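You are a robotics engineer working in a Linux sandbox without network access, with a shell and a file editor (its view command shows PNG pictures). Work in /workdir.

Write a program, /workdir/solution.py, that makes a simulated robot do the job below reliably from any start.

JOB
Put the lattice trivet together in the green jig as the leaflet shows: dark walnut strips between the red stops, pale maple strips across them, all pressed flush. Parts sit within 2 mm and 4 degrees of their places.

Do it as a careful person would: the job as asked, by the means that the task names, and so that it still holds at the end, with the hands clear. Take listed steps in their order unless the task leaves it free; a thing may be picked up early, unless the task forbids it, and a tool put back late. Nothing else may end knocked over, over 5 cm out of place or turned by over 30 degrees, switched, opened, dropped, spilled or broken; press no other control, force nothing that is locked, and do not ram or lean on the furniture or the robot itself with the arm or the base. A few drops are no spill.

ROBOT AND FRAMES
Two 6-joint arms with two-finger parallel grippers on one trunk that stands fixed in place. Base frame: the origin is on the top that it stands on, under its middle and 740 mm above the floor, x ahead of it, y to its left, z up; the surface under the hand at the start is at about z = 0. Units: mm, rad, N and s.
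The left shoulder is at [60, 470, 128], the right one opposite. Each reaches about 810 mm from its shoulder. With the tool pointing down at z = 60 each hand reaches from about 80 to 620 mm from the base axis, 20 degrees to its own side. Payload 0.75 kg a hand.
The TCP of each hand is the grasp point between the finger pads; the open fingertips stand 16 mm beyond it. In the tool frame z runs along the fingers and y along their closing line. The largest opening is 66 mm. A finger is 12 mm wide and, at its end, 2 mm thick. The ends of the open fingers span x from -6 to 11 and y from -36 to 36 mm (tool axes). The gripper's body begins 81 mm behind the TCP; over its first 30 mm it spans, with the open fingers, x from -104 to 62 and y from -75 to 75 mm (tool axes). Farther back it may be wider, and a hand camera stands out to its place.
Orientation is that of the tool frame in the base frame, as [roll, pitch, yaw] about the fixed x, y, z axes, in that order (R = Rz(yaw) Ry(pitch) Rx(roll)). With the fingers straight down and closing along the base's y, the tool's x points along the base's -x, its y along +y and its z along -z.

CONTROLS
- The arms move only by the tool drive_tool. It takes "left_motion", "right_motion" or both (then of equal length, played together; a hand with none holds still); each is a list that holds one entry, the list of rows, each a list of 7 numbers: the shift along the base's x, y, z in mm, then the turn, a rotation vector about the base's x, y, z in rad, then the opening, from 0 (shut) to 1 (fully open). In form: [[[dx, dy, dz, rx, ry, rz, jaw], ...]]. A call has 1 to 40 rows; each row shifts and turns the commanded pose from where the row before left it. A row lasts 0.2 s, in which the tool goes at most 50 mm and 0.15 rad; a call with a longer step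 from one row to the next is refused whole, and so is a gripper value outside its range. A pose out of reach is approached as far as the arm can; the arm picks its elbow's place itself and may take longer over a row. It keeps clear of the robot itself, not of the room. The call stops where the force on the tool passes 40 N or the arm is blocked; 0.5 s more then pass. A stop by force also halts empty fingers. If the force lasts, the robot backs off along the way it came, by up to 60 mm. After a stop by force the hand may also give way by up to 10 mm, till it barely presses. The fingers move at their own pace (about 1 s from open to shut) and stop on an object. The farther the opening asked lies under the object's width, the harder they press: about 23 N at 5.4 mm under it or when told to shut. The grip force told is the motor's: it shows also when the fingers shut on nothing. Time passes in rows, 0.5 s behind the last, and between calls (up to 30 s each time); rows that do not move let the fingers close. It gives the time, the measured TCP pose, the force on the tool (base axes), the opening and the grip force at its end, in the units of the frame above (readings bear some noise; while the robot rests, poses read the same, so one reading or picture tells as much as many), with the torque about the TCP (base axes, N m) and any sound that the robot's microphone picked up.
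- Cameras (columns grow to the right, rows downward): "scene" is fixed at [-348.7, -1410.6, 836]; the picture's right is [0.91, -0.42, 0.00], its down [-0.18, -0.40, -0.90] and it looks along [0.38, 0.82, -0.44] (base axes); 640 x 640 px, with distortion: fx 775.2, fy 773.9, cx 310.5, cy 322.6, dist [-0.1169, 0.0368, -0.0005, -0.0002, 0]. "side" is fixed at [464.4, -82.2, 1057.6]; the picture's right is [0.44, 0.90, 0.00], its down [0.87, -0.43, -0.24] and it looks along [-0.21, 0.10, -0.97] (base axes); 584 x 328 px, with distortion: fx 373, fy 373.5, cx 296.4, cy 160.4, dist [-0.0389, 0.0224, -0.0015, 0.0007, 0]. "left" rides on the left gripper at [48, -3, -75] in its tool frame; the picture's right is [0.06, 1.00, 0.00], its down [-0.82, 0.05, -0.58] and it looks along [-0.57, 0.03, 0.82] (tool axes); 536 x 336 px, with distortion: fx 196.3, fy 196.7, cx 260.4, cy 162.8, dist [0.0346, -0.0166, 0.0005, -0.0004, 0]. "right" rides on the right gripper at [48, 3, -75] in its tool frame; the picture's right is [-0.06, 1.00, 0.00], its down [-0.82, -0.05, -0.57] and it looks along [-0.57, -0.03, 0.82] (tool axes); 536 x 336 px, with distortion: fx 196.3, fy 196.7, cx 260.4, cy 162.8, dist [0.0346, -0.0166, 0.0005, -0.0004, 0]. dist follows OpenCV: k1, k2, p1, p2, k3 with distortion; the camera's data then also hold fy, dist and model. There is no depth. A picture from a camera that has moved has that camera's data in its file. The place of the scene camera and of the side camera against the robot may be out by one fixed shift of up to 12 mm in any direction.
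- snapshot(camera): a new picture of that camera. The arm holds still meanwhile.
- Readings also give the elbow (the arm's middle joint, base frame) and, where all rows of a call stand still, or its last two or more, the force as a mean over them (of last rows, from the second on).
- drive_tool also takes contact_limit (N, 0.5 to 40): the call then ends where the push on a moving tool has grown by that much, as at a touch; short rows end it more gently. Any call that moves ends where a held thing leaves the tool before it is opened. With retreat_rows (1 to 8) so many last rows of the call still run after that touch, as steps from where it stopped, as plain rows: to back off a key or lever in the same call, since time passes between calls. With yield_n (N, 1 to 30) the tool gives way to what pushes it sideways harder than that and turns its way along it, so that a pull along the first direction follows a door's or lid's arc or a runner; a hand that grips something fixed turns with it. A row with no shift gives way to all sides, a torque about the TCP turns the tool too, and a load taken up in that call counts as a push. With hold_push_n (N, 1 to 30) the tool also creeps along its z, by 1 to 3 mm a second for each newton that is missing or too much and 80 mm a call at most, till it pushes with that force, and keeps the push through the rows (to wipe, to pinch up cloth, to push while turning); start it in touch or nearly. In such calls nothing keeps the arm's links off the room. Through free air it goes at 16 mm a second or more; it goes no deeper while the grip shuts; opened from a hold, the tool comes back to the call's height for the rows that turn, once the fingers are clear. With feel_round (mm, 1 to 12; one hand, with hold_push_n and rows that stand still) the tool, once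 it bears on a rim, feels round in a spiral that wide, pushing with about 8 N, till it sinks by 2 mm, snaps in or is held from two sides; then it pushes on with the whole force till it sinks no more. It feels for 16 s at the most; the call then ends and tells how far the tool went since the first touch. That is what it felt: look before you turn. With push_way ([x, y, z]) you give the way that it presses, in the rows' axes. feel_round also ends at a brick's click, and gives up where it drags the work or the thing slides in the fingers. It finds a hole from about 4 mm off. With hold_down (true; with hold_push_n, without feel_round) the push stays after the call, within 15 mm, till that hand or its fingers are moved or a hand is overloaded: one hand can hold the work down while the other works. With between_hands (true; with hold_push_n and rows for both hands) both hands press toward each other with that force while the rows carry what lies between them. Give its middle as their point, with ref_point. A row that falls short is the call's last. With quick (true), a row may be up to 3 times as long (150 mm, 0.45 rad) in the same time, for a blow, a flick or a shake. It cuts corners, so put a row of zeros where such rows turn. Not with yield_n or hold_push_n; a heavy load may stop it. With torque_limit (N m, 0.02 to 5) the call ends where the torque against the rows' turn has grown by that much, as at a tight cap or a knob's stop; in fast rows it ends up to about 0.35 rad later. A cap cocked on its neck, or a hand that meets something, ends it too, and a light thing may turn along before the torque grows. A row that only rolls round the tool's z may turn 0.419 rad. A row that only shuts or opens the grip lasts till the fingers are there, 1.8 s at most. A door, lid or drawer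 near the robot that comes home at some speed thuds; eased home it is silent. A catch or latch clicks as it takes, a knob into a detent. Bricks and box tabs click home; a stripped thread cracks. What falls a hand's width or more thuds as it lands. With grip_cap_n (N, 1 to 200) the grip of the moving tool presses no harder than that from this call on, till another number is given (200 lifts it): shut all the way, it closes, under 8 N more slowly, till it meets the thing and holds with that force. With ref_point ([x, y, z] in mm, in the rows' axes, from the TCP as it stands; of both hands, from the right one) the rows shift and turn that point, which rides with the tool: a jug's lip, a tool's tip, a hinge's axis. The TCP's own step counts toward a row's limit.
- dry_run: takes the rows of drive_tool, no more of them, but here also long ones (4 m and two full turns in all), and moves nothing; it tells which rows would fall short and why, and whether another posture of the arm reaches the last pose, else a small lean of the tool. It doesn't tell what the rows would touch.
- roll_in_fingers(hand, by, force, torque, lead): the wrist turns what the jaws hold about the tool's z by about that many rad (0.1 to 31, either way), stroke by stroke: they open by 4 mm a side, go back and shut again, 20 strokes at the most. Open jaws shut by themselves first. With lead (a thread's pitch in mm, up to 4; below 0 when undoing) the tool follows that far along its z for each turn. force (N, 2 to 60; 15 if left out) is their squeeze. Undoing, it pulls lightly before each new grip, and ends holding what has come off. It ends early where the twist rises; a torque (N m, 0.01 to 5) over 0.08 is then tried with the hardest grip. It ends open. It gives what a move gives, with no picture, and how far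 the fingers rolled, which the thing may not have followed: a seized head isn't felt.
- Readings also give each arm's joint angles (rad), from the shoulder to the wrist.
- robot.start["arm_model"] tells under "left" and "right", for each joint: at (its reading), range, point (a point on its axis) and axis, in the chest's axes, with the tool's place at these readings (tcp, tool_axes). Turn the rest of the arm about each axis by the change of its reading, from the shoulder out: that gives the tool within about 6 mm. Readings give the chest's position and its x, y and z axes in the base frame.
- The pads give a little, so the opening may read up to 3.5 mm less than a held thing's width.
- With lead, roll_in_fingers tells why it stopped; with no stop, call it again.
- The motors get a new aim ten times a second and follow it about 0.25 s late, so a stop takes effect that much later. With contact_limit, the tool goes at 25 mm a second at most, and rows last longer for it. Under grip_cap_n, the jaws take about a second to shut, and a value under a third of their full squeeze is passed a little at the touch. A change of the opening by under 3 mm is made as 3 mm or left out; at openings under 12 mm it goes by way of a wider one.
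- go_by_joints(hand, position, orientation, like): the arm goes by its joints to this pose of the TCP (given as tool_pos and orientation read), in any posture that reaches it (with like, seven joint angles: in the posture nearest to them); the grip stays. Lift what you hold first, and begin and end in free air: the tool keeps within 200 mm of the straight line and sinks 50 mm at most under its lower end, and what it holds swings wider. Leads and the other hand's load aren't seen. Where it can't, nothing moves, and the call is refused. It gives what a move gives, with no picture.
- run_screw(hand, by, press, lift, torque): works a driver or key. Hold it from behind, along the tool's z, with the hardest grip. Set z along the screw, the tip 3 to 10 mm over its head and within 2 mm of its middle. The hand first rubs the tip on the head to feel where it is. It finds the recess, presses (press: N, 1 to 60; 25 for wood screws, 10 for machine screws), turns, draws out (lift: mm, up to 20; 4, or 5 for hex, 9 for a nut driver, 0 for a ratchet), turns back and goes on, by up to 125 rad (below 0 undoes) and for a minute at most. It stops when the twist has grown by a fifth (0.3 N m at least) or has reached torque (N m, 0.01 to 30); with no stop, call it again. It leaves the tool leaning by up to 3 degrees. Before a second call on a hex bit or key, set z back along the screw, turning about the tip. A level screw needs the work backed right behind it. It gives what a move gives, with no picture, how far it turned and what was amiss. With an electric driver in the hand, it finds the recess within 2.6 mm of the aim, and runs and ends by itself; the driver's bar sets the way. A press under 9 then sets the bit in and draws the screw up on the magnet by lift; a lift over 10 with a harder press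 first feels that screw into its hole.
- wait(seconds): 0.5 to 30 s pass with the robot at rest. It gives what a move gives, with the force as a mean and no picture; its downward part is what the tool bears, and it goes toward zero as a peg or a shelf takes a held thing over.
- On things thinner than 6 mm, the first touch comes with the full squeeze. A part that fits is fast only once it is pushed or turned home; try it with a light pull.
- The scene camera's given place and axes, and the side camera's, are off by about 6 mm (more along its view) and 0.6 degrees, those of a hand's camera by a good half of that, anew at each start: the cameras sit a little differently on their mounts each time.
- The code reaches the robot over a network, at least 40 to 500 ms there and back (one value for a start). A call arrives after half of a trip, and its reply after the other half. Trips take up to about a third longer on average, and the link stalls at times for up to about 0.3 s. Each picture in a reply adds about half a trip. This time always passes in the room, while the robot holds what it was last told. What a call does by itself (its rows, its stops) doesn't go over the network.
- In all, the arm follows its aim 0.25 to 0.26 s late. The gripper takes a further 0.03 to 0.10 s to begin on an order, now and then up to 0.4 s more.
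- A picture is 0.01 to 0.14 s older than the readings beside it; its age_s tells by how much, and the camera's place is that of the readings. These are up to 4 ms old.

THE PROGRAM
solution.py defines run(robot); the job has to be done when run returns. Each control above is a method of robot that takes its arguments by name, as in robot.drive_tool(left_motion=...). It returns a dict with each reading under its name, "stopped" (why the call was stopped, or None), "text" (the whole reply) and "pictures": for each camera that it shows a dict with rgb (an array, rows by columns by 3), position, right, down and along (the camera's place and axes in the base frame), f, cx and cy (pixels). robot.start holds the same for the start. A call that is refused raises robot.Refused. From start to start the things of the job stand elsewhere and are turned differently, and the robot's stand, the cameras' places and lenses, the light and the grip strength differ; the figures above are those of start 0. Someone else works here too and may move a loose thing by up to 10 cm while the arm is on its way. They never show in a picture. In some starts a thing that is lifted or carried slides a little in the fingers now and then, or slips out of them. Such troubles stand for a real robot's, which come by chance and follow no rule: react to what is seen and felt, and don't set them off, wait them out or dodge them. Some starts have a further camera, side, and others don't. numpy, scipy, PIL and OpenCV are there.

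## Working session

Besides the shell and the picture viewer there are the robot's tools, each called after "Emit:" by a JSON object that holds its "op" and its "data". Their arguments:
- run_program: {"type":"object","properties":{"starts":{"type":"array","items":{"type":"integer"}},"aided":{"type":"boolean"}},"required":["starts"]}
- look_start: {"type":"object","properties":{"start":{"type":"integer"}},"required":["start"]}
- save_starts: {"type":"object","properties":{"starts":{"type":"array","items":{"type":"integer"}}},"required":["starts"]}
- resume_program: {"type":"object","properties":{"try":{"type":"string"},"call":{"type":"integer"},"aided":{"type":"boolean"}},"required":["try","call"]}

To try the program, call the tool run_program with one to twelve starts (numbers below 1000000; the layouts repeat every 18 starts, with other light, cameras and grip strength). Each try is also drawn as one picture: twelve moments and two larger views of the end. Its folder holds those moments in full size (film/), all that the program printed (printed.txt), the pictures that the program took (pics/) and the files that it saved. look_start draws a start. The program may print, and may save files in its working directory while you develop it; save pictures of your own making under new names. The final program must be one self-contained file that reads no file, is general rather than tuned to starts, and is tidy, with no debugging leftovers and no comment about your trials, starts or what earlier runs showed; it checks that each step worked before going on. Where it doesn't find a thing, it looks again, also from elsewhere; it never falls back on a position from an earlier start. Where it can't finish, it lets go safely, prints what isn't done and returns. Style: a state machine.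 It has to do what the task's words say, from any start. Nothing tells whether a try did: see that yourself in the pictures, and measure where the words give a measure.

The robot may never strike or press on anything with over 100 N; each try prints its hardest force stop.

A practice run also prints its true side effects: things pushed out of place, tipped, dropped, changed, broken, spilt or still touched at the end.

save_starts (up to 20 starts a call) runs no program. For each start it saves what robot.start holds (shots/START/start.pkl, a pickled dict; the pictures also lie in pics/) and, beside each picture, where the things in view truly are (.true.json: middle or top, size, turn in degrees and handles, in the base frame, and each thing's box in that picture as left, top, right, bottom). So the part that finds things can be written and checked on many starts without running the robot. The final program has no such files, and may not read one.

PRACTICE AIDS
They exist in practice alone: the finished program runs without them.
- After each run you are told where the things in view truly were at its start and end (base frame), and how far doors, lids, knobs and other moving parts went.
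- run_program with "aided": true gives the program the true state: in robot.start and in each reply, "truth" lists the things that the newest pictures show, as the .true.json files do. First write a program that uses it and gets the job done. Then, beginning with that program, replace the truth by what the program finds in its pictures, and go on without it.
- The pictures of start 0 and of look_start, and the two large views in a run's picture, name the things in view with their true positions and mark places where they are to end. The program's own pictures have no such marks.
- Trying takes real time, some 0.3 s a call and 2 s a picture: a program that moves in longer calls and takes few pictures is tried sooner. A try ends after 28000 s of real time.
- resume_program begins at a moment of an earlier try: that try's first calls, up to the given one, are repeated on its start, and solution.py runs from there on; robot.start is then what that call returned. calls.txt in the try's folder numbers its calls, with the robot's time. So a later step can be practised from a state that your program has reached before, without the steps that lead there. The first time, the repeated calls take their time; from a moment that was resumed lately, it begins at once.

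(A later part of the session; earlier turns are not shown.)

```bash
cd /workdir/dev; sed -n 1,300p p5.py
```

```text
# ---------------------------------------------------------------- planning

CARRY_HEIGHT = 45.0
GRIP_OPENING = 28.0
TIPPING = 46 * DEG
# How far behind a strip's middle the fingers may take it.  The first place keeps both ends in the
# camera's view and lies between two crossing strips; the others do for a move on the bench.
GRIP_PLACES = {LONG: (63, 21, 95, -21), SHORT: (21, 52, -21)}
LEAN_COSTS = {0.0: 0, 10 * DEG: 1, 20 * DEG: 2.5, -12 * DEG: 2}
GRIPPER_CORNERS = np.array(box_corners((-104, 70), (-75, 75), (-81,)))
# Places round the jig, as x, y and heading in degrees: where a strip may be put down,
# and, for either side, where the camera looks for strips, first and then further.
PARKING = ([(x, y, 90) for x in (-160, -200) for y in (-60, 0, 60)]
           + [(x, y * side, 0) for x in (-60, 0) for y in (160, 210, 260) for side in (-1, 1)])
FIRST_VIEWS = [(-50, 240, 0), (-50, 300, -90), (-50, 420, 0)]
FURTHER_VIEWS = [(-110, 240, 0), (-110, 180, -45), (-50, 300, -45), (70, 480, -45), (-50, 60, -90),
                 (-50, 180, -90), (10, 360, 45), (-170, 0, -90), (0, 20, 0)]


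@dataclass
class Move:
    """One arm takes a strip's bed from start to goal; hold is the tool's pose on that bed."""
    cost: float
    arm: Arm
    strip: Strip
    start: np.ndarray
    hold: np.ndarray
    goal: np.ndarray = None
    slot: Slot = None


def view_pose(point, yaw, height, lean, back=48.0):
    """A pose of the tool whose camera has a point on the bench in view between the fingers."""
    return fingers_at(level(*point[:2], height, yaw) @ frame((-back, 0, 0)), lean)


def views_of(strip, height, lean):
    """Poses of the tool that show a strip: from its two ends and from its two sides."""
    point, yaw = strip.pose[:3, 3], heading(strip.pose)
    return [view_pose(point, yaw + quarter * QUARTER, height + 30 * (quarter % 2), lean, -20 if quarter % 2 else 48)
            for quarter in range(4)]


def meets_leaflet(jig, tool):
    """Whether the gripper's body comes near the leaflet, which leans back behind the jig."""
    x, y, z = apply(inverse(jig) @ tool, GRIPPER_CORNERS).T
    return bool(((x > PLATE_HALF + 12 + 0.35 * z) & (abs(y) < 250)).any())


def effort(arm, tool, jig):
    """How awkward a pose of the tool is for an arm; infinite where it won't do."""
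    stretch, twist = arm.stretch(raised(tool, max(0, 75 - tool[2, 3]))), abs(arm.twist(tool)) / DEG
    out = np.linalg.norm(tool[:2, 3] - arm.shoulder[:2])
    if stretch > REACH or twist > 160 or out < 130 or meets_leaflet(jig, tool):
        return np.inf
    return max(0, stretch - 530) / 12 + max(0, twist - 90) / 25 + max(0, 220 - out) / 20


def grips(bench, strip, spare):
    """The ways to take hold of a strip, as moves without a goal; with spare, also at the other places."""
    found = []
    places = GRIP_PLACES[strip.length][:None if spare else 1]
    for start, place, lean in itertools.product((strip.bed(), strip.bed() @ HALF_TURN), places, LEAN_COSTS):
        hold = fingers_at(frame((-place, 0, -1)), lean)
        cost = LEAN_COSTS[lean] + 3 * (place != places[0]) + 3 * bench.clashes(start @ hold, GRIP_OPENING, strip)
        found += [Move(cost + effort(arm, start @ hold, bench.jig), arm, strip, start, hold) for arm in bench.arms]
    return [move for move in found if move.cost < np.inf]


def taken_to(bench, moves, place, slot=None):
    """The moves with a place as their goal, either way round.  A fallen strip is tipped toward upright."""
    found = []
    for move, goal in itertools.product(moves, (place, place @ HALF_TURN)):
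        roll = move.strip.at(move.strip.facing(move.start[:3, 0])).roll
        goal = rolled(raised(goal, 2.3 * bool(roll)), -np.sign(roll) * TIPPING)
        cost = move.cost + 1.5 * effort(move.arm, goal @ move.hold, bench.jig)
        if cost < np.inf and not (roll and bench.clashes(goal @ move.hold, GRIP_OPENING, move.strip)):
            found.append(replace(move, cost=cost, goal=goal, slot=slot))
    return found


def moves_into(bench, strip, slots):
    """The moves that take a strip straight into one of the slots."""
    moves = [] if strip.roll else grips(bench, strip, False)
    return [move for slot in slots if slot.kind == strip.kind
            for move in taken_to(bench, moves, slot.strip(bench.jig).pose, slot)]


def moves_aside(bench, strip, moves, slots):
    """The moves with a free place on the bench as their goal, rated also by the way on from there."""
    found = []
    for x, y, yaw in PARKING:
        parked = strip.at(bench.jig @ level(x, y, HEIGHT / 2 - PLATE_TOP, yaw * DEG))
        if all(other is strip or other.distance(parked.line()).min() > 42 for other in bench.loose):
            onward = min((move.cost for move in moves_into(bench, parked, slots)), default=50)
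            found += [replace(move, cost=move.cost + onward + 7) for move in taken_to(bench, moves, parked.pose)]
    return found


def carry_stages(move, jig):
    """The bed's poses on its way: up, away from the leaflet, across while it turns, and over its goal."""
    stages = []
    for end in (move.start, move.goal):
        high = level(*end[:2, 3], CARRY_HEIGHT + HEIGHT / 2, heading(end))
        x = apply(inverse(jig), high[:3, 3])[0]
        excess = x + move.strip.length / 2 - PLATE_HALF + 8
        turns = abs(wrap(heading(move.start) - heading(move.goal))) > 20 * DEG
        back = frame(-excess * jig[:3, 0]) @ high
        lengthwise = abs(end[:3, 0] @ jig[:3, 0]) > 0.5
        stages.append([high, back] if excess > 0 and (turns or lengthwise and end is move.start) else [high])
    return stages[0] + stages[1][::-1]


# ---------------------------------------------------------------- the job

MOST_SETBACKS = 10


class State(Enum):
    CALIBRATE = auto()
    SURVEY = auto()
    PLAN = auto()
    GRIP = auto()
    CARRY = auto()
    SET_ASIDE = auto()
    SEAT = auto()
    PRESS = auto()
    CHECK = auto()
    RECOVER = auto()
    GIVE_UP = auto()
    FINISH = auto()
    END = auto()


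class Job:
    """The state machine.  Each state is a method that returns the next state."""

    def __init__(self, robot):
        self.robot = robot
        self.arms = [Arm(robot, "left"), Arm(robot, "right")]
        self.bench = Bench(self.arms)
        self.active = None      # the arm that is not at its rest
        self.move = None        # the move in hand
        self.held = None        # the strip in the fingers, in the tool frame
        self.lost = None        # a strip to be looked for, where it was last
        self.slot = None        # the slot to be pressed, and the points at which
        self.presses = []
        self.unchecked = []     # filled slots that have to be looked at
        self.pressed = []       # slots pressed since their strip was last laid in
        self.failed_grips = []
        self.setbacks = []      # for each one, how many slots were filled then

    def run(self):
        state = State.CALIBRATE
        while state is not State.END:
            DEBUG.state(self, state)  #DBG
            try:
                state = getattr(self, state.name.lower())()
            except (Stopped, self.robot.Refused, np.linalg.LinAlgError) as trouble:
                state = self.setback(f"{state.name}: {trouble}", State.RECOVER)

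    def setback(self, text, state):
        """Reports a trouble and goes on with a state, unless the job no longer gets on."""
        print(text)
        self.setbacks.append(len(self.bench.filled))
        return state if self.setbacks.count(self.setbacks[-1]) <= MOST_SETBACKS else State.GIVE_UP

    def open_slots(self):
        """The empty slots of the first step that isn't finished."""
        empty = ([slot for slot in step if slot not in self.bench.filled] for step in STEPS)
        return next((slots for slots in empty if slots), [])

    def doubt_lattice(self):
        """Marks the top layer for a check.  Maple strips that lie right hold the walnut ones right."""
        filled = self.bench.filled
        self.unchecked = [slot for slot in filled if slot.wood == MAPLE] or list(filled)

    # -------- moving an empty hand

    def rest_pose(self, arm):
        return fingers_at(level(*(arm.shoulder[:2] + (220, -20 * arm.side)), 170, 0))

    def use(self, arm):
        """Makes room for an arm: the other one goes to its rest."""
        other = self.active
        if other not in (None, arm) and not self.travel(other, self.rest_pose(other)):
            other.go(raised(other.pose, 80))
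            other.jump(self.rest_pose(other))
        self.active = arm

    def travel(self, arm, goal):
        """Takes an empty hand to a pose above everything on the bench; tells whether there was a way."""
        self.use(arm)
        start = arm.pose
        stages = [arm.within_reach(raised(pose, 85 - pose[2, 3])) for pose in (start, goal) if pose[2, 3] < 80]
        if start[2, 3] < 60:
            stages.insert(0, raised(start, 65 - start[2, 3]))
        route = arm.route([*stages, goal], 42)
        if not arm.can_follow(route):
            return False
        arm.follow(arm.path(route))
        return True

    def visit(self, tools, opening, exact=False):
        """Takes a hand to one pose after another, the handiest first; yields the arm and the pose.

        Unless exact, a pose may be shifted into an arm's reach.
        """
        options = []
        for (index, tool), arm in itertools.product(enumerate(tools), self.arms):
            pose = tool if exact else arm.within_reach(tool)
            cost = effort(arm, pose, self.bench.jig) + np.linalg.norm(gap(pose, tool)) / 15
            if cost < 12:
                options.append((cost, index, arm, pose))
        while options:
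            options.sort(key=lambda option: option[0] + 4 * (option[2] is not self.active)
                         + 2 * np.linalg.norm(gap(option[3], option[2].pose)[3:]))
            _, index, arm, pose = options.pop(0)
            arm.opening = opening
            if self.travel(arm, pose):
                options = [option for option in options if option[1] != index]
                yield arm, pose

    def looks(self, tools):
        """Yields the picture and the camera's pose from one pose of the tool after another."""
        for arm, _ in self.visit(tools, FULL_OPENING):
            yield self.bench.look(arm)

    # -------- handling a strip

    def is_holding(self):
        width = HEIGHT if self.move.strip.roll % 2 else WIDTH
        return width - 3.6 < self.move.arm.width < width + 1.5

    def choose(self, moves):
        """Takes up the cheapest move that the robot can make; tells whether there was one."""
        for move in sorted(moves, key=lambda move: move.cost + (move.arm is not self.active))[:20]:
            self.use(move.arm)
            beds = (raised(move.start, CARRY_HEIGHT), move.start, *carry_stages(move, self.bench.jig), move.goal)
            if move.arm.can_follow(move.arm.route([bed @ move.hold for bed in beds], 60, inverse(move.hold))):
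                self.move = move
                DEBUG.note("move", move.arm.hand, move.cost, str(move.slot), move.start[:3, 3], heading(move.start) / DEG, move.goal[:3, 3], heading(move.goal) / DEG, move.hold[:3, 3], "roll", move.strip.roll)  #DBG
                return True
        return False

    def put_aside(self, reason):
        """Plans to put the held strip down on the bench, to be gripped anew."""
        arm = self.move.arm
        strip = self.held.at(arm.pose @ self.held.pose)
        holding = Move(0, arm, strip, strip.pose, inverse(self.held.pose))
        self.doubt_lattice()
        if not self.choose(moves_aside(self.bench, strip, [holding], self.open_slots())):
            self.move = replace(self.move, slot=None)
        return self.setback(reason, State.CARRY)

    def watch(self, *doubts):
        """Looks at the held strip and the jig; returns the strip where it is now, or None.

        Each doubt is a shift and a turn by which it may have moved in the fingers.
        """
        arm, bench = self.move.arm, self.bench
        picture, camera = bench.look(arm, self.held)
        pose = arm.pose @ self.held.pose
        for shift, turn in doubts:
            expected = self.held.at(pose, spread(pose, shift, turn, apply(arm.pose, TIP)))
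            strip = track(picture, camera, expected, bench.fixed() + bench.loose)
            DEBUG.show(picture, camera, [strip], "held", pose)  #DBG
            DEBUG.note("inhand", gap(inverse(arm.pose) @ strip.pose, self.held.pose) * [1, 1, 1, 57, 57, 57])  #DBG
            if strip.support > 0.65:
                self.held = strip.at(inverse(arm.pose) @ strip.pose)
                return strip
        return None

    def bring(self, pose, speed=8.0, free=True):
        """Takes the held strip to a pose."""
        self.move.arm.go(pose @ inverse(self.held.pose), speed=speed, free=free)

    def felt_miss(self, goal):
        """Where the held strip's ends lie from those of a goal pose, by the arm's readings."""
        return self.held.at(self.move.arm.pose @ self.held.pose).miss(goal)

    def line_up(self, pose):
        """Approaches a pose of the held strip again and again, till it is met closely."""
        for _ in range(6):
            self.move.arm.approach(pose @ inverse(self.held.pose))
            DEBUG.note("hover", self.felt_miss(pose).ravel())  #DBG
            if (abs(self.felt_miss(pose)) < (0.9, 0.7, 2)).all():
                break

    def land(self, aim, walnut):
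        """Lowers the held strip and pushes it down; harder once a maple strip's notches have taken."""
        arm = self.move.arm
        for height in (0,) if walnut else (14, 5):
            self.bring(raised(aim, height), speed=6, free=False)
            DEBUG.note("level", height, self.felt_miss(aim).ravel(), "F", arm.force)  #DBG
            if self.felt_miss(aim)[0, 2] > height + 4:
                break
        arm.push(4, 8, 8)
```

```bash
cd /workdir/dev; sed -n 300,560p p5.py; cat dbg.py; cat t24.py
```

```text
        arm.push(4, 8, 8)
        DEBUG.note("pushed", self.felt_miss(aim).ravel(), "F", arm.force)  #DBG
        if not walnut and self.felt_miss(aim)[0, 2] < 6:
            for force in (12, 18):
                arm.push(force / 2, force, force)
                DEBUG.note("pushed", self.felt_miss(aim).ravel(), "F", arm.force)  #DBG

    def let_go(self):
        arm = self.move.arm
        arm.push(0, 0)
        arm.set_opening(GRIP_OPENING)
        self.held = None
        arm.go(raised(arm.pose, 30), speed=12)

    # -------- states

    def calibrate(self):
        """Finds each camera's mount and the jig, and from views of the jig the joints' offsets."""
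        bench = self.bench
        for arm in self.arms if not self.setbacks else ():
            bench.sight_jig(arm, Picture(self.robot.start["pictures"][arm.hand]))
            arm.jump(self.rest_pose(arm))
        for arm, y in itertools.product(self.arms, (0, 120, -120)):
            if bench.jig is None and self.travel(arm, arm.within_reach(view_pose((300, y), 0, 220, -15 * DEG))):
                bench.sight_jig(arm, arm.picture())
        if bench.jig is None:
            return self.setback("The jig is not to be seen.", State.CALIBRATE)
        for arm in self.arms:
            middle, seen = bench.jig[:3, 3] + (-20, 20 * arm.side, 0), 0
            for yaw, height, lean in ((45, 150, -10), (90, 90, 0), (0, 70, 0), (50, 70, 10)):
                pose = view_pose(middle, -arm.side * yaw * DEG, height + 10 * len(self.setbacks), lean * DEG)
                seen += self.travel(arm, arm.within_reach(pose)) and bench.sight_jig(arm, arm.picture())
                DEBUG.note("calib", arm.hand, seen, arm.offsets / DEG, bench.jig[:3, 3], heading(bench.jig) / DEG)  #DBG
            if seen < 2:
                return self.setback(f"The {arm.hand} camera does not see the jig.", State.CALIBRATE)
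        return State.SURVEY

    def survey(self):
        """Looks round till every strip is accounted for, beginning where one was lost."""
        bench, troubled = self.bench, bool(self.setbacks)
        rounds = [views_of(self.lost, 130, -10 * DEG)] if self.lost else []
        for views in (FIRST_VIEWS, FURTHER_VIEWS)[:1 + troubled]:
            rounds.append([view_pose(apply(bench.jig, (x, y * side, 0)), side * yaw * DEG, 230, -15 * DEG)
                           for x, y, yaw in views for side in (-1, 1)])
        for picture, camera in itertools.chain.from_iterable(map(self.looks, rounds)):
            bench.spot(picture, camera, troubled)
            if not bench.missing():
                break
        self.lost = None
        return State.PLAN

    def plan(self):
        """Chooses what comes next: a strip that has strayed onto the jig, a check, or the leaflet's next strip."""
        bench, slots = self.bench, self.open_slots()
        strips = [strip for strip in bench.loose if bench.is_on_jig(strip)]
        for strip, slot in itertools.product(strips, slots):
            miss = abs(strip.miss(slot.strip(bench.jig).pose))
            if strip.kind == slot.kind and not strip.roll and (miss < (2.5, 2, 9)).all() and self.pressed.count(slot) < 2:
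                bench.loose.remove(strip)
                place = GRIP_PLACES[slot.length][0]
                self.slot, self.presses = slot, list(apply(strip.pose, [(x, 0, HEIGHT / 2) for x in (-place, place)]))
                return State.PRESS
        if not strips and self.unchecked:
            return State.CHECK
        if not strips and not slots:
            return State.FINISH
        strips = strips or [strip for strip in bench.loose if strip.kind == slots[0].kind]
        moves = [move for strip in strips for move in moves_into(bench, strip, slots)]
        if min((move.cost for move in moves), default=np.inf) > 7 or self.failed_grips:
            moves += [move for strip in strips for move in moves_aside(bench, strip, grips(bench, strip, True), slots)]
        for move, tool in itertools.product(moves, self.failed_grips):
            move.cost += 6 * (np.linalg.norm(gap(move.start @ move.hold, tool) * (1, 1, 1, 30, 30, 30)) < 15)
        if self.choose(moves):
            return State.GRIP
        return self.setback("No strip for the next slot is in sight and in reach.", State.SURVEY)

    def grip(self):
        """Looks at the strip from above and from close by, and takes it if it still lies as it did."""
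        move, bench = self.move, self.bench
        arm, strip = move.arm, move.strip.at(move.strip.facing(move.start[:3, 0]))
        self.failed_grips.append(move.start @ move.hold)
        arm.opening = FULL_OPENING
        if not self.travel(arm, arm.within_reach(drawn_back(move.start @ move.hold, 80, 20))):
            return self.setback("There is no way to the strip.", State.PLAN)
        bench.loose.remove(move.strip)
        self.lost = strip
        fallen = strip.roll or strip.pose[2, 3] > HEIGHT / 2 + 4
        for look, doubt in enumerate((5, 2.5, 2, 2)):
            picture, camera = bench.look(arm)
            cov = spread(strip.bed(), (doubt, doubt, 4 if fallen else 2.5), (5, 3, 2) if fallen else (0.5, 0.8, 2))
            fitted = refit(picture, camera, strip.at(strip.pose, cov), bench.fixed() + bench.loose)
            DEBUG.show(picture, camera, [fitted], "grip")  #DBG
            if not fitted.is_borne_out() or not (look or any(fitted.ends)):
                return self.setback("The strip no longer lies as it did.", State.SURVEY)
            strip = fitted if fallen else strip.at(fitted.bed())
            tool = strip.bed() @ move.hold
            off = gap(tool, arm.pose)
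            DEBUG.note("grip", fitted.pose[:3, 3], off * [1, 1, 1, 57, 57, 57])  #DBG
            if (abs(off[:3] @ tool[:3, :3]) < (4, 3.5, 35)).all():
                break
            arm.opening = GRIP_OPENING
            arm.go(drawn_back(tool, 24), speed=20)
        arm.go(tool, speed=8)
        arm.set_opening(0)
        DEBUG.note("width", arm.width, gap(tool, arm.pose) * [1, 1, 1, 57, 57, 57])  #DBG
        if not self.is_holding():
            self.let_go()
            return self.setback("The fingers did not close on the strip as they should.", State.SURVEY)
        self.held, self.lost, self.failed_grips = strip.at(inverse(move.hold)), None, []
        return State.CARRY

    def carry(self):
        """Lifts the strip and takes it, low, to above its goal."""
        move = self.move
        arm = move.arm
        move.start = arm.pose @ self.held.pose
        first, *stages = (pose @ inverse(self.held.pose) for pose in carry_stages(move, self.bench.jig))
        arm.go(first, speed=15, about=self.held.pose)
        arm.go(*stages, speed=28, about=self.held.pose)
        if not self.is_holding():
            return self.setback("The strip has left the fingers.", State.RECOVER)
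        return State.SEAT if move.slot else State.SET_ASIDE

    def set_aside(self):
        """Puts the strip down on the bench.  A fallen one is set on its edge and pushed over."""
        arm, goal, strip = self.move.arm, self.move.goal, self.held
        arm.go(raised(goal, 14) @ inverse(strip.pose), speed=20, about=strip.pose)
        self.bring(raised(goal, -1), speed=5, free=False)
        arm.push(2, 4)
        if not self.move.strip.roll:
            self.let_go()
            self.bench.loose.append(strip.at(goal))
            return State.PLAN
        arm.push(0, 0)
        arm.set_opening(HEIGHT + 5)
        self.held, self.lost = None, strip.at(goal)
        over = frame(np.r_[goal[:2, 2] * 22, 0]) @ arm.pose
        arm.go(over, speed=4, free=False)
        arm.go(drawn_back(over, 50), speed=10)
        return self.setback("A fallen strip has been tipped over.", State.SURVEY)

    def seat(self):
        """Lines the strip up over its slot by sight, lowers it, and looks whether it has gone in."""
        move, bench = self.move, self.bench
        arm, goal, slot = move.arm, move.goal, move.slot
        walnut = slot.wood == WALNUT
        hover, aim = (10 if walnut else 24), goal
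        if walnut:
            # The fingers can push it down the chamfer of the near stop, and of the blocks beside an outer row.
            aim = frame(-0.5 * goal[:3, 0] - 0.6 * int(slot.row / 2) * bench.jig[:3, 0]) @ goal
        for _ in range(6):
            # A little aside from the slot, no edge of the jig lies close behind the strip's end.
            self.bring(raised(goal, hover + 5) @ frame((6, 0, 0)), speed=15)
            seen = self.watch(((3, 0.6, 1.5), (0.7, 2.5, 0.6)), ((8, 1, 5), (2, 7, 1.5)))
            tool = goal @ inverse(self.held.pose)
            if seen is None or bench.clashes(tool, GRIP_OPENING, None) or meets_leaflet(bench.jig, tool):
                return self.put_aside("The strip has shifted in the fingers.")
            self.line_up(raised(aim, hover))
            self.land(aim, walnut)
            seen = self.watch(((0.2, 0.1, 0.3), (0.1, 1.5, 0.1)))
            if seen is not None: DEBUG.note("down", slot.wood, seen.miss(goal).ravel(), "F", arm.force)  #DBG
            if seen is not None and (seen.miss(goal)[:, 2] < (2.2, 5)).all() and abs(seen.miss(goal)[:, :2]).max() < 1.6:
                self.let_go()
                self.slot, self.presses = slot, [apply(goal, (GRIP_PLACES[slot.length][0], 0, HEIGHT / 2))]
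                self.pressed = []
                return State.PRESS
            arm.go(raised(arm.pose, hover - self.felt_miss(goal)[:, 2].min()), speed=10)
        return self.put_aside(f"The {slot} does not go in.")

    def press(self):
        """Presses the strip flush with the shut fingertips."""
        bench, slot = self.bench, self.slot
        bench.filled.append(slot)
        self.pressed.append(slot)
        self.unchecked = [slot, *self.unchecked]
        if slot.length == SHORT and not any(other.length == SHORT for other in self.open_slots()):
            self.doubt_lattice()
        force = 8 if slot.wood == WALNUT else 20
        for point in self.presses:
            above = [fingers_at(level(*point + (0, 0, 35), heading(bench.jig) + quarter * QUARTER), lean)
                     for quarter in range(4) for lean in LEAN_COSTS]
            for arm, pose in self.visit([pose for pose in above if not meets_leaflet(bench.jig, raised(pose, -35))], 0, True):
                bench.look(arm)
                for _ in range(3):
                    arm.approach(raised(pose, -27))
                    DEBUG.note("over", gap(arm.pose, raised(pose, -27))[:3])  #DBG
                    if np.linalg.norm(gap(arm.pose, pose)[:2]) < 2:
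                        break
                arm.go(raised(pose, -36), speed=5, free=False)
                for share in (0.6, 1):
                    arm.push(share * force / 2, share * force, share * force)
                    DEBUG.note("pressed", gap(arm.pose, raised(pose, -35))[:3], "F", arm.force)  #DBG
                arm.push(0, 0)
                arm.go(raised(arm.pose, 25), speed=10)
                break
        return State.CHECK

    def check(self):
        """Looks at a filled slot till one view shows its strip in place; else the strip counts as loose."""
        bench, slot = self.bench, self.unchecked[0]
        astray = None
        for picture, camera in self.looks(views_of(slot.strip(bench.jig), 75, 0)):
            for each in set(self.unchecked):
                strip = bench.measure(picture, camera, each)
                DEBUG.note("check", str(each), strip and strip.miss(each.strip(bench.jig).pose).ravel())  #DBG
                if strip and (abs(strip.miss(each.strip(bench.jig).pose)) < (1.5, 1.4, 2.4)).all():
                    self.unchecked = [other for other in self.unchecked if other != each]
                elif strip and each == slot:
                    astray = strip.at(strip.pose)
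            if slot not in self.unchecked:
                return State.PLAN
        self.unchecked = [other for other in self.unchecked if other != slot]
        bench.filled.remove(slot)
        if astray:
            bench.loose.append(astray)
        self.lost = None if astray else slot.strip(bench.jig)
        return self.setback(f"The {slot} is not in its place.", State.PLAN if astray else State.SURVEY)

    def recover(self):
        """After a stop or a loss: lifts the hand, then puts its strip aside or goes to look for it."""
        arm = self.active
        if not self.bench.sightings or arm is None:
            return State.CALIBRATE
        DEBUG.note("RECOVER", arm.hand, arm.width, arm.pose[:3, 3], arm.force)  #DBG
        if self.held and not self.is_holding():
            self.held, self.lost = None, self.held.at(arm.pose @ self.held.pose)
        if not self.held:
            arm.set_opening(GRIP_OPENING)
        arm.go(raised(arm.pose, max(10, 75 - arm.pose[2, 3])), speed=12, free=False)
        arm.jump(arm.pose)
        if self.held:
            return self.put_aside("The strip is put aside.") if self.move.slot else State.CARRY
        self.doubt_lattice()
        return State.SURVEY if self.lost else State.PLAN

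    def give_up(self):
        """Puts down what is held and tells what is left undone."""
        with suppress(Stopped, self.robot.Refused):
            if self.held and self.is_holding():
                self.put_aside("Giving up.")
                self.carry()
                self.set_aside()
        for slot in itertools.chain(*STEPS):
            if slot not in self.bench.filled or slot in self.unchecked:
                print(f"Not done: the {slot}.")
        return self.withdraw()

    def finish(self):
        print("All ten strips lie flush in their places.")
        return self.withdraw()

    def withdraw(self):
        with suppress(Stopped, self.robot.Refused):
            if self.active:
                self.active.set_opening(GRIP_OPENING)
                self.use(self.arms[self.active is self.arms[0]])
        return State.END


def run(robot):
    Job(robot).run()


_print, _log = print, open("log.txt", "w")
def print(*a, loud=True):
    _print(*a, file=_log, flush=True)
    if loud and not str(a[0]).startswith((" ", "==")): _print(*a)


class DEBUG:
    n = 0
    dump = True
    robot = None
    reply = None
    np.set_printoptions(precision=1, suppress=True, linewidth=220)

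    def state(job, state):
        if DEBUG.robot is None:
            DEBUG.robot = job.robot
            for name in ("drive_tool", "snapshot"):
                def wrapped(_f=getattr(job.robot, name), _n=name, **k):
                    r = _f(**k); DEBUG.calls += 1
                    if _n == "snapshot": DEBUG.reply = r; DEBUG.n += 1
                    else:
                        DEBUG.time = r["time"]
                        for line in r["text"].split("\n"):
                            if "sound" in line or "heard" in line: print("      SOUND", line)
                    return r
                setattr(job.robot, name, wrapped)
        print(f"== {state.name} t={DEBUG.time} pic={DEBUG.n}")
    time = 0
    calls = 0

    def note(*a):
        print("  ", *[round(float(x), 1) if isinstance(x, (float, np.floating)) else x for x in a])

    def look(bench, arm, picture, camera, bodies, blockers):
        import pickle, copy
        DEBUG.bodies, DEBUG.blockers, DEBUG.arm = bodies, blockers, arm
        print("      look", DEBUG.n, arm.hand, [(b.shown, round(b.support, 2)) for b in bodies if b.shown > 15], "err", arm.error * [1, 1, 1, 57, 57, 57])

    def show(picture, camera, strips, tag, prior=None):
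        import pickle, os
        truth = (DEBUG.reply or {}).get("truth") or []
        for s in strips:
            t = min((t for t in truth if WOOD_NAMES[s.wood] in t["name"]), key=lambda t: np.linalg.norm(t["centre"] - s.pose[:3, 3]), default=None)
            print("      ", tag, WOOD_NAMES[s.wood], s.length, s.pose[:3, 3], round(heading(s.pose) / DEG, 1), "sup", round(s.support, 2), s.shown, [int(e) for e in s.ends],
                  "" if t is None else f"truth {t['size'][0]} {t['centre']} {t['yaw']} tilt {t.get('tilt')} {t.get('foot_top_z')}")
        pack = lambda b: (getattr(b, "wood", None), getattr(b, "length", None), b.pose)
        pickle.dump(dict(data=DEBUG.reply["pictures"], free=np.packbits(picture.free), camera=camera, strips=[pack(s) for s in strips], bodies=[pack(b) for b in DEBUG.bodies],
                         blockers=[pack(b) for b in DEBUG.blockers], prior=prior, truth=truth, tool=DEBUG.arm.pose), open(f"d{DEBUG.n:03d}{tag}.pkl", "wb")) if DEBUG.dump else None
        im = cv2.resize(picture.rgb[:, :, ::-1].astype(np.uint8), None, fx=2, fy=2, interpolation=cv2.INTER_CUBIC)
        allb = [*[b for b in DEBUG.bodies if not (tag.startswith('slot') and b.shape is strips[0].shape and np.linalg.norm(b.pose[:3, 3] - strips[0].pose[:3, 3]) < 15)], *strips]
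        for b in allb:
            i, px, n, kk, w = visible_edges(picture, camera, b, allb)
            if not len(i): continue
            t, f = picture.find_edges(px, n, kk, 2.5); ok = f & (np.linalg.norm(t - px, axis=1) < 1.3)
            for p, o in zip(px, ok): cv2.circle(im, tuple(np.rint((p + .5) * 2 - .5).astype(int)), 1, ((255, 80, 0) if b not in strips else (0, 255, 0)) if o else (0, 0, 255), -1)
        im = np.ascontiguousarray(im[::-1, ::-1]); cv2.putText(im, f"{DEBUG.n} {tag}", (10, 30), 0, 1, (0, 255, 255), 2)
        cv2.imwrite(f"v{DEBUG.n:03d}{tag}.jpg", im, [1, 80])


DROPS = 0.0
if DROPS:
    _carry, _rng = Job.carry, None
    def carry(self):
        global _rng
        move, arm = self.move, self.move.arm
        _rng = _rng or np.random.default_rng(int(abs(arm.home_pose[0, 3]) * 1000))
        if move.strip.roll or self.setbacks.count(len(self.bench.filled)) > 2 or _rng.random() > DROPS:
            return _carry(self)
        move.start = arm.pose @ self.held.pose
        stages = carry_stages(move, self.bench.jig) + [raised(move.goal, 10 if move.strip.wood == WALNUT else 24)] * bool(move.slot)
        route = arm.route([p @ inverse(self.held.pose) for p in stages], 28, self.held.pose)
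        k = int(_rng.integers(3, len(route) + 4)); roll = _rng.choice([0, 0, 0, -40, 40]) * (k < len(route) - 6)
        arm.follow(arm.path(route[:k]))
        if roll: arm.go(rolled(raised(arm.pose @ self.held.pose, 10), roll * DEG) @ inverse(self.held.pose), about=self.held.pose)
        print(f"   TESTDROP {k}/{len(route)} roll {roll}")
        arm.opening = 40
        if roll or k >= len(route): arm.send([arm.command])
        else: arm.follow(arm.path(route[k:k + 3]), free=False)
        arm.go(raised(arm.pose, 25)); arm.set_opening(0)
        raise Stopped("test drop")
    Job.carry = carry
__name__='x'; exec(open('/workdir/dev/t12.py').read())
def upper_face(picture,camera,strip,others):
    """Colours on the two halves of the upper face: by half, notch and offset along."""
    quarter=strip.roll
    wide,high=(HEIGHT,WIDTH) if quarter%2 else (WIDTH,HEIGHT)
    count=int(strip.length/PITCH)+1
    offsets=np.array([-16,-13,-11,-5,-2.5,0,2.5,5,11,13,16])
    y,notch,off=np.meshgrid((-0.27*wide,0.27*wide),(np.arange(count)-(count-1)/2)*PITCH,offsets,indexing='ij')
    points=apply(rolled(strip.pose,-quarter*QUARTER),np.stack([notch+off,y,np.full_like(y,high/2)],-1)).reshape(-1,3)
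    pixels=picture.project(camera,points)
    seen=picture.is_free(pixels)
    for o in others: seen&=~crosses_boxes(camera[:3,3],points,o,0.5,False)
    return picture.colours(pixels[None])[0].reshape(2,count,11,3)+1,seen.reshape(2,count,11).all((0,2))
def feats(picture,camera,strip,others):
    c,seen=upper_face(picture,camera,strip,others)
    if not seen.any(): return None
    c=np.log(c[:,seen]); teeth=c[:,:,[0,1,2,8,9,10]]; tone=np.median(teeth,axis=2,keepdims=True)
    dev=c[:,:,3:8]-tone; dist=np.hypot(dev.mean(-1),2*dev.std(-1))
    notch=np.median(dist.max(2),axis=1)
    dt=teeth-tone; noise=np.median(np.hypot(dt.mean(-1),2*dt.std(-1)).max(2),axis=1)
    col=np.exp(np.median(teeth.reshape(-1,3),0)); ref=np.percentile(picture.rgb[picture.free>0][:,1],80)
    return np.r_[notch,noise,col[0]/col[1],col[2]/col[1],col[1]/ref,seen.sum()]
def match(d,s):
    t=min((t for t in d['truth'] if WOOD_NAMES[s.wood] in t['name'] and 'strip' in t['name'] and t['size'][0]==s.length),key=lambda t:np.linalg.norm(t['centre']-s.pose[:3,3]),default=None)
    if t is None or np.linalg.norm(t['centre']-s.pose[:3,3])>14 or abs(wrap(t['yaw']*DEG-heading(s.pose),np.pi))>6*DEG: return None
    return t
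if sys.argv[1:]==['go']:
  rows={}
  for f in sorted(glob.glob('/workdir/runs/01[45]*/d*spot.pkl')+glob.glob('/workdir/runs/01[45]*/d*grip.pkl')):
    d=load(f)
    for s in d['strips']:
        t=match(d,s); F=feats(d['pic'],d['camera'],s,d['bodies'])
        if F is None: continue
        rows.setdefault((WOOD_NAMES[s.wood],f[-8:-4],'false' if t is None else int(round(t['tilt']/90))),[]).append((F,f[14:-4],s.roll))
  for k,v in sorted(rows.items(),key=str):
    A=np.array([x[0] for x in v]); A[:,:2].sort(1); print(k,len(v))
    if len(v)>12: print(np.percentile(A,[0,2,50,98,100],axis=0))
    else:
        for x in v: print('  ',*x)
```

```bash
cd /workdir; ls runs | tail -8; cat dev/t12.py dev/util.py dev/crop.py dev/lg.sh; for s in 20 36 37 39; do echo == $s; cat runs/015_start$s/printed.txt | head -40; done
```

```text
014_start36
014_start37
014_start39
014_start41
015_start20
015_start36
015_start37
015_start39
exec(open('/workdir/dev/util.py').read().replace("os.path.dirname(os.path.abspath(__file__))","'/workdir/dev'"))
import glob
def load(f):
    d=pickle.load(open(f,'rb')); p=Picture(next(iter(d['data'].values())))
    p.free=np.unpackbits(d['free'])[:p.free.size].reshape(p.free.shape)
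    un=lambda t: Body(JIG,t[2]) if t[0] is None else Strip(*t)
    for k in ('strips','bodies','blockers'): d[k]=[un(t) for t in d[k]]
    d['pic']=p; return d
if __name__=='__main__':
  ims=[]
  for run,ns in (('013_start20',(46,50,51,55,56,86,88)),('013_start29',(49,50,51,56,57,89,90))):
    for n in ns:
        d=load(glob.glob(f'/workdir/runs/{run}/d{n:03d}*.pkl')[0]); s=d['strips'][0]
        rel=inverse(d['camera'])@s.pose
        t=min((t for t in d['truth'] if 'maple' in t['name']),key=lambda t:np.linalg.norm(t['centre']-s.pose[:3,3]))
        c=np.mean([t['centre'] for t in d['truth'] if 'long walnut' in t['name']],0)
        out=[]
        for tracked in (False,True):
            B=[b if b.shape is JIG else b.at(b.pose,None,tracked) for b in d['bodies']]
            cam,cov=fit(d['pic'],d['camera'],spread(d['tool'],2.5,0.7),B,(7,5,3,2.5),d['blockers'])
            p=(cam@rel)[:3,3]-B[0].pose[:3,3]-(0,0,9)
            print(run,n,tracked,p,'truth',t['centre']-c,'sd',np.sqrt(np.diag(cov))[:3],[(b.shown,round(b.support,2)) for b in B])
            if n in (55,56) and run[-1]=='0': ims.append(draw(d['pic'],cam,B,2,d['blockers']))
  sheet(ims[:2],2,'/workdir/tmp/a.png')
import pickle, time, sys, os
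_d=os.path.dirname(os.path.abspath(__file__))
for f in ('p1','p2','p3','p4','p5'):
    if os.path.exists(f'{_d}/{f}.py'): exec(compile(open(f'{_d}/{f}.py').read(),f'{_d}/{f}.py','exec'),globals())
np.set_printoptions(precision=2,suppress=True,linewidth=200)
def rpose(r,h): return frame(r[h+'_tool_pos'],Rotation.from_euler('xyz',r[h+'_orientation']).as_matrix())
def draw(pic,cam,bodies,k=2,blockers=()):
    im=cv2.resize(pic.rgb[:,:,::-1].astype(np.uint8),None,fx=k,fy=k,interpolation=cv2.INTER_CUBIC)
    m=cv2.resize(pic.free,None,fx=k,fy=k,interpolation=cv2.INTER_NEAREST)==0; im[m]=im[m]*0.7+np.array([60,0,0])
    for b in bodies:
        i,px,n,kk,w=visible_edges(pic,cam,b,[*bodies,*blockers])
        if not len(i): continue
        t,f=pic.find_edges(px,n,kk,2.5); ok=f&(np.linalg.norm(t-px,axis=1)<1)
        for p,o in zip(px,ok): cv2.circle(im,tuple(np.rint((p+.5)*k-.5).astype(int)),1 if k>1 else 0,(255,80,0) if o else (0,0,255),-1)
    return np.ascontiguousarray(im[::-1,::-1])
def sheet(ims,n,name):
    ims=list(ims); ims+=[ims[0]*0]*(-len(ims)%n); cv2.imwrite(name,np.vstack([np.hstack(ims[i:i+n]) for i in range(0,len(ims),n)]))
class DEBUG:
    look=show=staticmethod(lambda *a,**k:None)
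import cv2,numpy as np,glob,sys
d=sys.argv[1]; ns=sys.argv[2].split(','); x0,x1=(int(v) for v in sys.argv[3].split(':')) if len(sys.argv)>3 else (400,700)
ims=[cv2.imread(glob.glob(f'/workdir/runs/{d}/v{int(n):03d}*.jpg')[0])[:,x0:x1] for n in ns]
per=max(1,2150//(x1-x0)); per=min(per,len(ims)); ims+=[ims[0]*0]*(-len(ims)%per)
for im,n in zip(ims,ns): cv2.putText(im,n,(5,25),0,0.9,(0,255,255),2)
cv2.imwrite('/workdir/tmp/a.png',np.vstack([np.hstack(ims[i:i+per]) for i in range(0,len(ims),per)]))
#!/bin/bash
# lg.sh RUN pattern nth before after
f=/workdir/runs/$1/log.txt
n=$(grep -n -- "$2" $f | sed -n ${3:-1}p | cut -d: -f1)
a=$((n-${4:-10})); [ $a -lt 1 ] && a=1
sed -n "$a,$((n+${5:-10}))p" $f | sed -E 's/ +/ /g; s/\[ /[/g; s/\.0([] ,])/\1/g; s/walnut/W/; s/maple/M/' | cut -c1-${W:-170}
== 20
CARRY: stopped in row 6 (left hand): the held thing left the tool; the commanded pose is now the measured one
The strip no longer lies as it did.
The long walnut strip in row +0 is not in its place.
The strip no longer lies as it did.
The strip no longer lies as it did.
The strip has shifted in the fingers.
The long maple strip in row +0 is not in its place.
The strip no longer lies as it did.
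The strip no longer lies as it did.
The long maple strip in row +0 does not go in.
The long walnut strip in row -1 is not in its place.
The strip no longer lies as it did.
SET_ASIDE: something is in the way
SET_ASIDE: something is in the way
SET_ASIDE: something is in the way
SET_ASIDE: something is in the way
The short walnut strip in row -2 is not in its place.
The short walnut strip in row +2 is not in its place.
The strip no longer lies as it did.
The strip no longer lies as it did.
The strip no longer lies as it did.
The long walnut strip in row +0 is not in its place.
The strip no longer lies as it did.
The strip no longer lies as it did.
The strip no longer lies as it did.
The fingers did not close on the strip as they should.
The strip no longer lies as it did.
No strip for the next slot is in sight and in reach.
No strip for the next slot is in sight and in reach.
No strip for the next slot is in sight and in reach.
No strip for the next slot is in sight and in reach.
Not done: the long walnut strip in row +0.
Not done: the long walnut strip in row -1.
Not done: the short walnut strip in row -2.
Not done: the short walnut strip in row +2.
Not done: the long maple strip in row +0.
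Not done: the long maple strip in row -1.
Not done: the long maple strip in row +1.
Not done: the short maple strip in row -2.
Not done: the short maple strip in row +2.
== 36
The strip has shifted in the fingers.
The strip no longer lies as it did.
The strip has shifted in the fingers.
All ten strips lie flush in their places.
== 37
The strip has shifted in the fingers.
No strip for the next slot is in sight and in reach.
The strip no longer lies as it did.
The strip no longer lies as it did.
All ten strips lie flush in their places.
== 39
SEAT: something is in the way
The strip is put aside.
The long walnut strip in row +0 is not in its place.
The strip no longer lies as it did.
The fingers did not close on the strip as they should.
The fingers did not close on the strip as they should.
The fingers did not close on the strip as they should.
The fingers did not close on the strip as they should.
The fingers did not close on the strip as they should.
The fingers did not close on the strip as they should.
The fingers did not close on the strip as they should.
The fingers did not close on the strip as they should.
The fingers did not close on the strip as they should.
Not done: the long walnut strip in row +0.
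Not done: the long walnut strip in row -1.
Not done: the short walnut strip in row -2.
Not done: the short walnut strip in row +2.
Not done: the long maple strip in row +0.
Not done: the long maple strip in row -1.
Not done: the long maple strip in row +1.
Not done: the short maple strip in row -2.
Not done: the short maple strip in row +2.
```

View /workdir/start0/pics/000_scene.png

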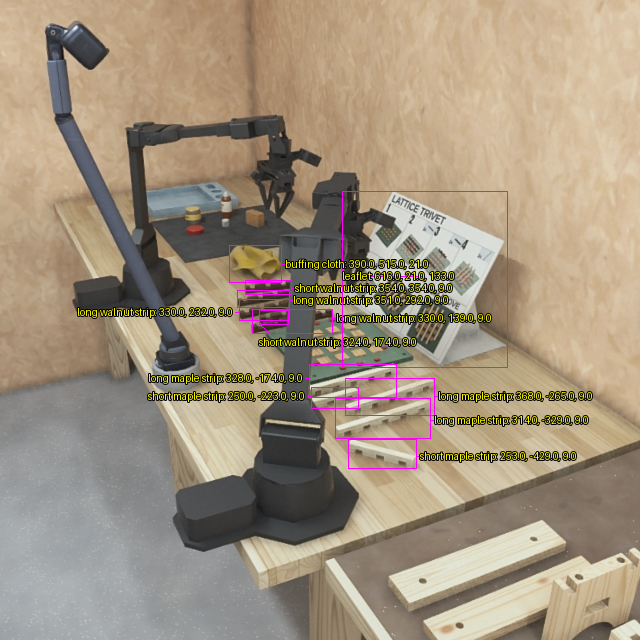

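```bash
cd /workdir; for k in 1 2; do echo "--- 36 shifted $k"; dev/lg.sh 015_start36 "has shifted" $k 14 2; done; echo "--- 37"; dev/lg.sh 015_start37 "has shifted" 1 14 12
```

```text
--- 36 shifted 1
== GRIP t=174.3 pic=25
 look 26 left [(88, 0.97)] err [2.1 1.4 -2.5 0.5 0.3 0.5]
 grip W 208 [326.5 228.8 8.6] 4.7 sup 0.88 198 [1, 1] truth 208 [330, 232, 9] 5 tilt 0 [0, 18]
 grip [326.5 228.8 8.6] [45.2 -0.6 -65. -1. -0.5 -1.1]
 look 27 left [(43, 1.0)] err [0. 0. 0. 0. 0. 0.]
 grip W 208 [325.6 226.3 9.9] 4.1 sup 0.87 176 [1, 1] truth 208 [330, 232, 9] 5 tilt 0 [0, 18]
 grip [325.6 226.3 9.9] [10.6 2.3 -23.9 0.7 0.3 0.3]
 width 13.4 [0.3 -0.3 2.9 -0.4 -0.3 -0.1]
== CARRY t=182.8 pic=27
== SEAT t=190.7 pic=27
 look 28 left [(179, 0.94), (38, 0.89), (36, 0.92)] err [0.2 -0.8 1.5 -0.3 0. 0.3]
 held W 208 [411.5 -28.8 39.8] -89.9 sup 0.87 161 [1, 1] truth 208 [416, -26, 40] -90 tilt 1 [31, 50]
 inhand [-1.3 -0.2 -2.4 0.6 -0.3 -0.2]
 move left 8 None [411.5 -28.8 39.8] -89.9 [206.9 -21.3 9. ] -90.1 [-66.1 0. 13.2] roll 0
The strip has shifted in the fingers.
== CARRY t=192 pic=28
== SET_ASIDE t=197.1 pic=28
--- 36 shifted 2
== GRIP t=496.1 pic=66
 look 67 right [(147, 0.99), (27, 0.89), (24, 0.83)] err [1.1 0.9 0.6 -0.3 -0.1 -0.4]
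 grip M 208 [309.6 -330. 9.2] 2 sup 1 126 [1, 1] truth 208 [314, -329, 9] 2 tilt 0 [0, 18]
 grip [309.6 -330. 9.2] [5.6 -81.5 -72.1 -1.1 0.7 -0. ]
 look 68 right [(25, 1.0)] err [0. 0. 0. 0. 0. 0.]
 grip M 208 [307.6 -330.3 8.1] 2.4 sup 1 176 [1, 1] truth 208 [314, -329, 9] 2 tilt 0 [0, 18]
 grip [307.6 -330.3 8.1] [7.6 -0.8 -23.8 -0.5 0.3 -0.4]
 width 13.4 [1.2 2. 4.4 0.9 -0.4 -0.3]
== CARRY t=505.6 pic=68
== SEAT t=512.5 pic=68
 look 69 right [(102, 0.96), (60, 0.95), (18, 1.0), (29, 0.93), (26, 1.0), (20, 1.0)] err [0.5 -0.5 0.2 -0.1 0.2 -0.1]
 held M 208 [378.3 21.7 54.4] -0 sup 0.95 175 [1, 1] truth 208 [382, 24, 55] 0 tilt 1 [45, 65]
 inhand [-3.5 0.6 -4.2 -1. -0.8 -0.2]
 move right 7.4 None [378.3 21.7 54.4] -0 [206.9 -21.3 9. ] 89.9 [-67.5 0.2 11.3] roll 0
The strip has shifted in the fingers.
== CARRY t=513.6 pic=69
== SET_ASIDE t=520.7 pic=69
--- 37
== GRIP t=281.8 pic=39
 look 40 left [(202, 0.99), (46, 0.87), (36, 0.85)] err [0.6 -0.3 -0.6 0.3 -0.1 0.3]
 grip W 124 [326.7 175.6 8.4] -2.2 sup 0.85 126 [1, 1] truth 124 [324, 179, 9] -2 tilt 0 [0, 18]
 grip [326.7 175.6 8.4] [46. -2.3 -74.9 0.8 0.4 0.2]
 look 41 left [(69, 0.97)] err [0.6 -0.7 -0.6 0.1 0.1 0.2]
 grip W 124 [326.6 175.1 7.9] -2.3 sup 0.89 115 [1, 1] truth 124 [324, 179, 9] -2 tilt 0 [0, 18]
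 grip [326.6 175.1 7.9] [8.4 -1.6 -20. -0.1 -0.4 0.3]
 width 13.3 [-0.5 -0.6 1.8 -0.2 -0.3 0. ]
== CARRY t=291.8 pic=41
== SEAT t=299.3 pic=41
 look 42 left [(116, 0.98), (42, 0.83), (37, 0.86)] err [-1. -1.3 0.4 0.2 0.4 -0.1]
 held W 124 [455.7 -27.5 37.9] -90.6 sup 0.98 100 [1, 1] truth 124 [454, -24, 39] -90 tilt 1 [29, 48]
 inhand [-0.5 -0. -2. 0.3 -0.2 -0. ]
 move left 11.8 None [455.7 -27.5 37.9] -90.6 [212.7 -82.9 9. ] -90.1 [-23.6 -0.1 13.6] roll 0
The strip has shifted in the fingers.
== CARRY t=300.4 pic=42
== SET_ASIDE t=305.5 pic=42
== PLAN t=313.3 pic=42
== CHECK t=313.3 pic=42
 look 43 left [(437, 0.98), (190, 0.78), (111, 0.97), (70, 0.91), (56, 0.96)] err [0.2 -0.4 0.1 0.1 0.3 0. ]
 slot3+1 W 208 [414.9 -22.9 20.2] 90 sup 0.96 70 [1, 1] truth 208 [413, -20, 21] -90 tilt 0 [12, 30]
 check long W strip in row +1 [0.3 -0.2 -0.9 0.3 0. -0.7]
 slot3-1 W 208 [330.6 -22.9 20.2] 89.8 sup 0.95 190 [1, 0] truth 208 [329, -20, 21] -90 tilt 0 [12, 30]
 check long W strip in row -1 [0.3 0.4 -0.2 0.2 0. -1.4]
 slot3-2 W 124 [288.8 -23.1 20.3] 89.8 sup 0.97 56 [1, 0] truth 124 [287, -20, 21] -90 tilt 0 [12, 30]
 check short W strip in row -2 [-0. 0.2 -0.8 -0. -0.2 -0.5]
 slot3+0 W 208 [372.9 -23.1 20.6] 89.9 sup 0.97 111 [1, 0] truth 208 [371, -20, 21] -90 tilt 0 [12, 30]
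```

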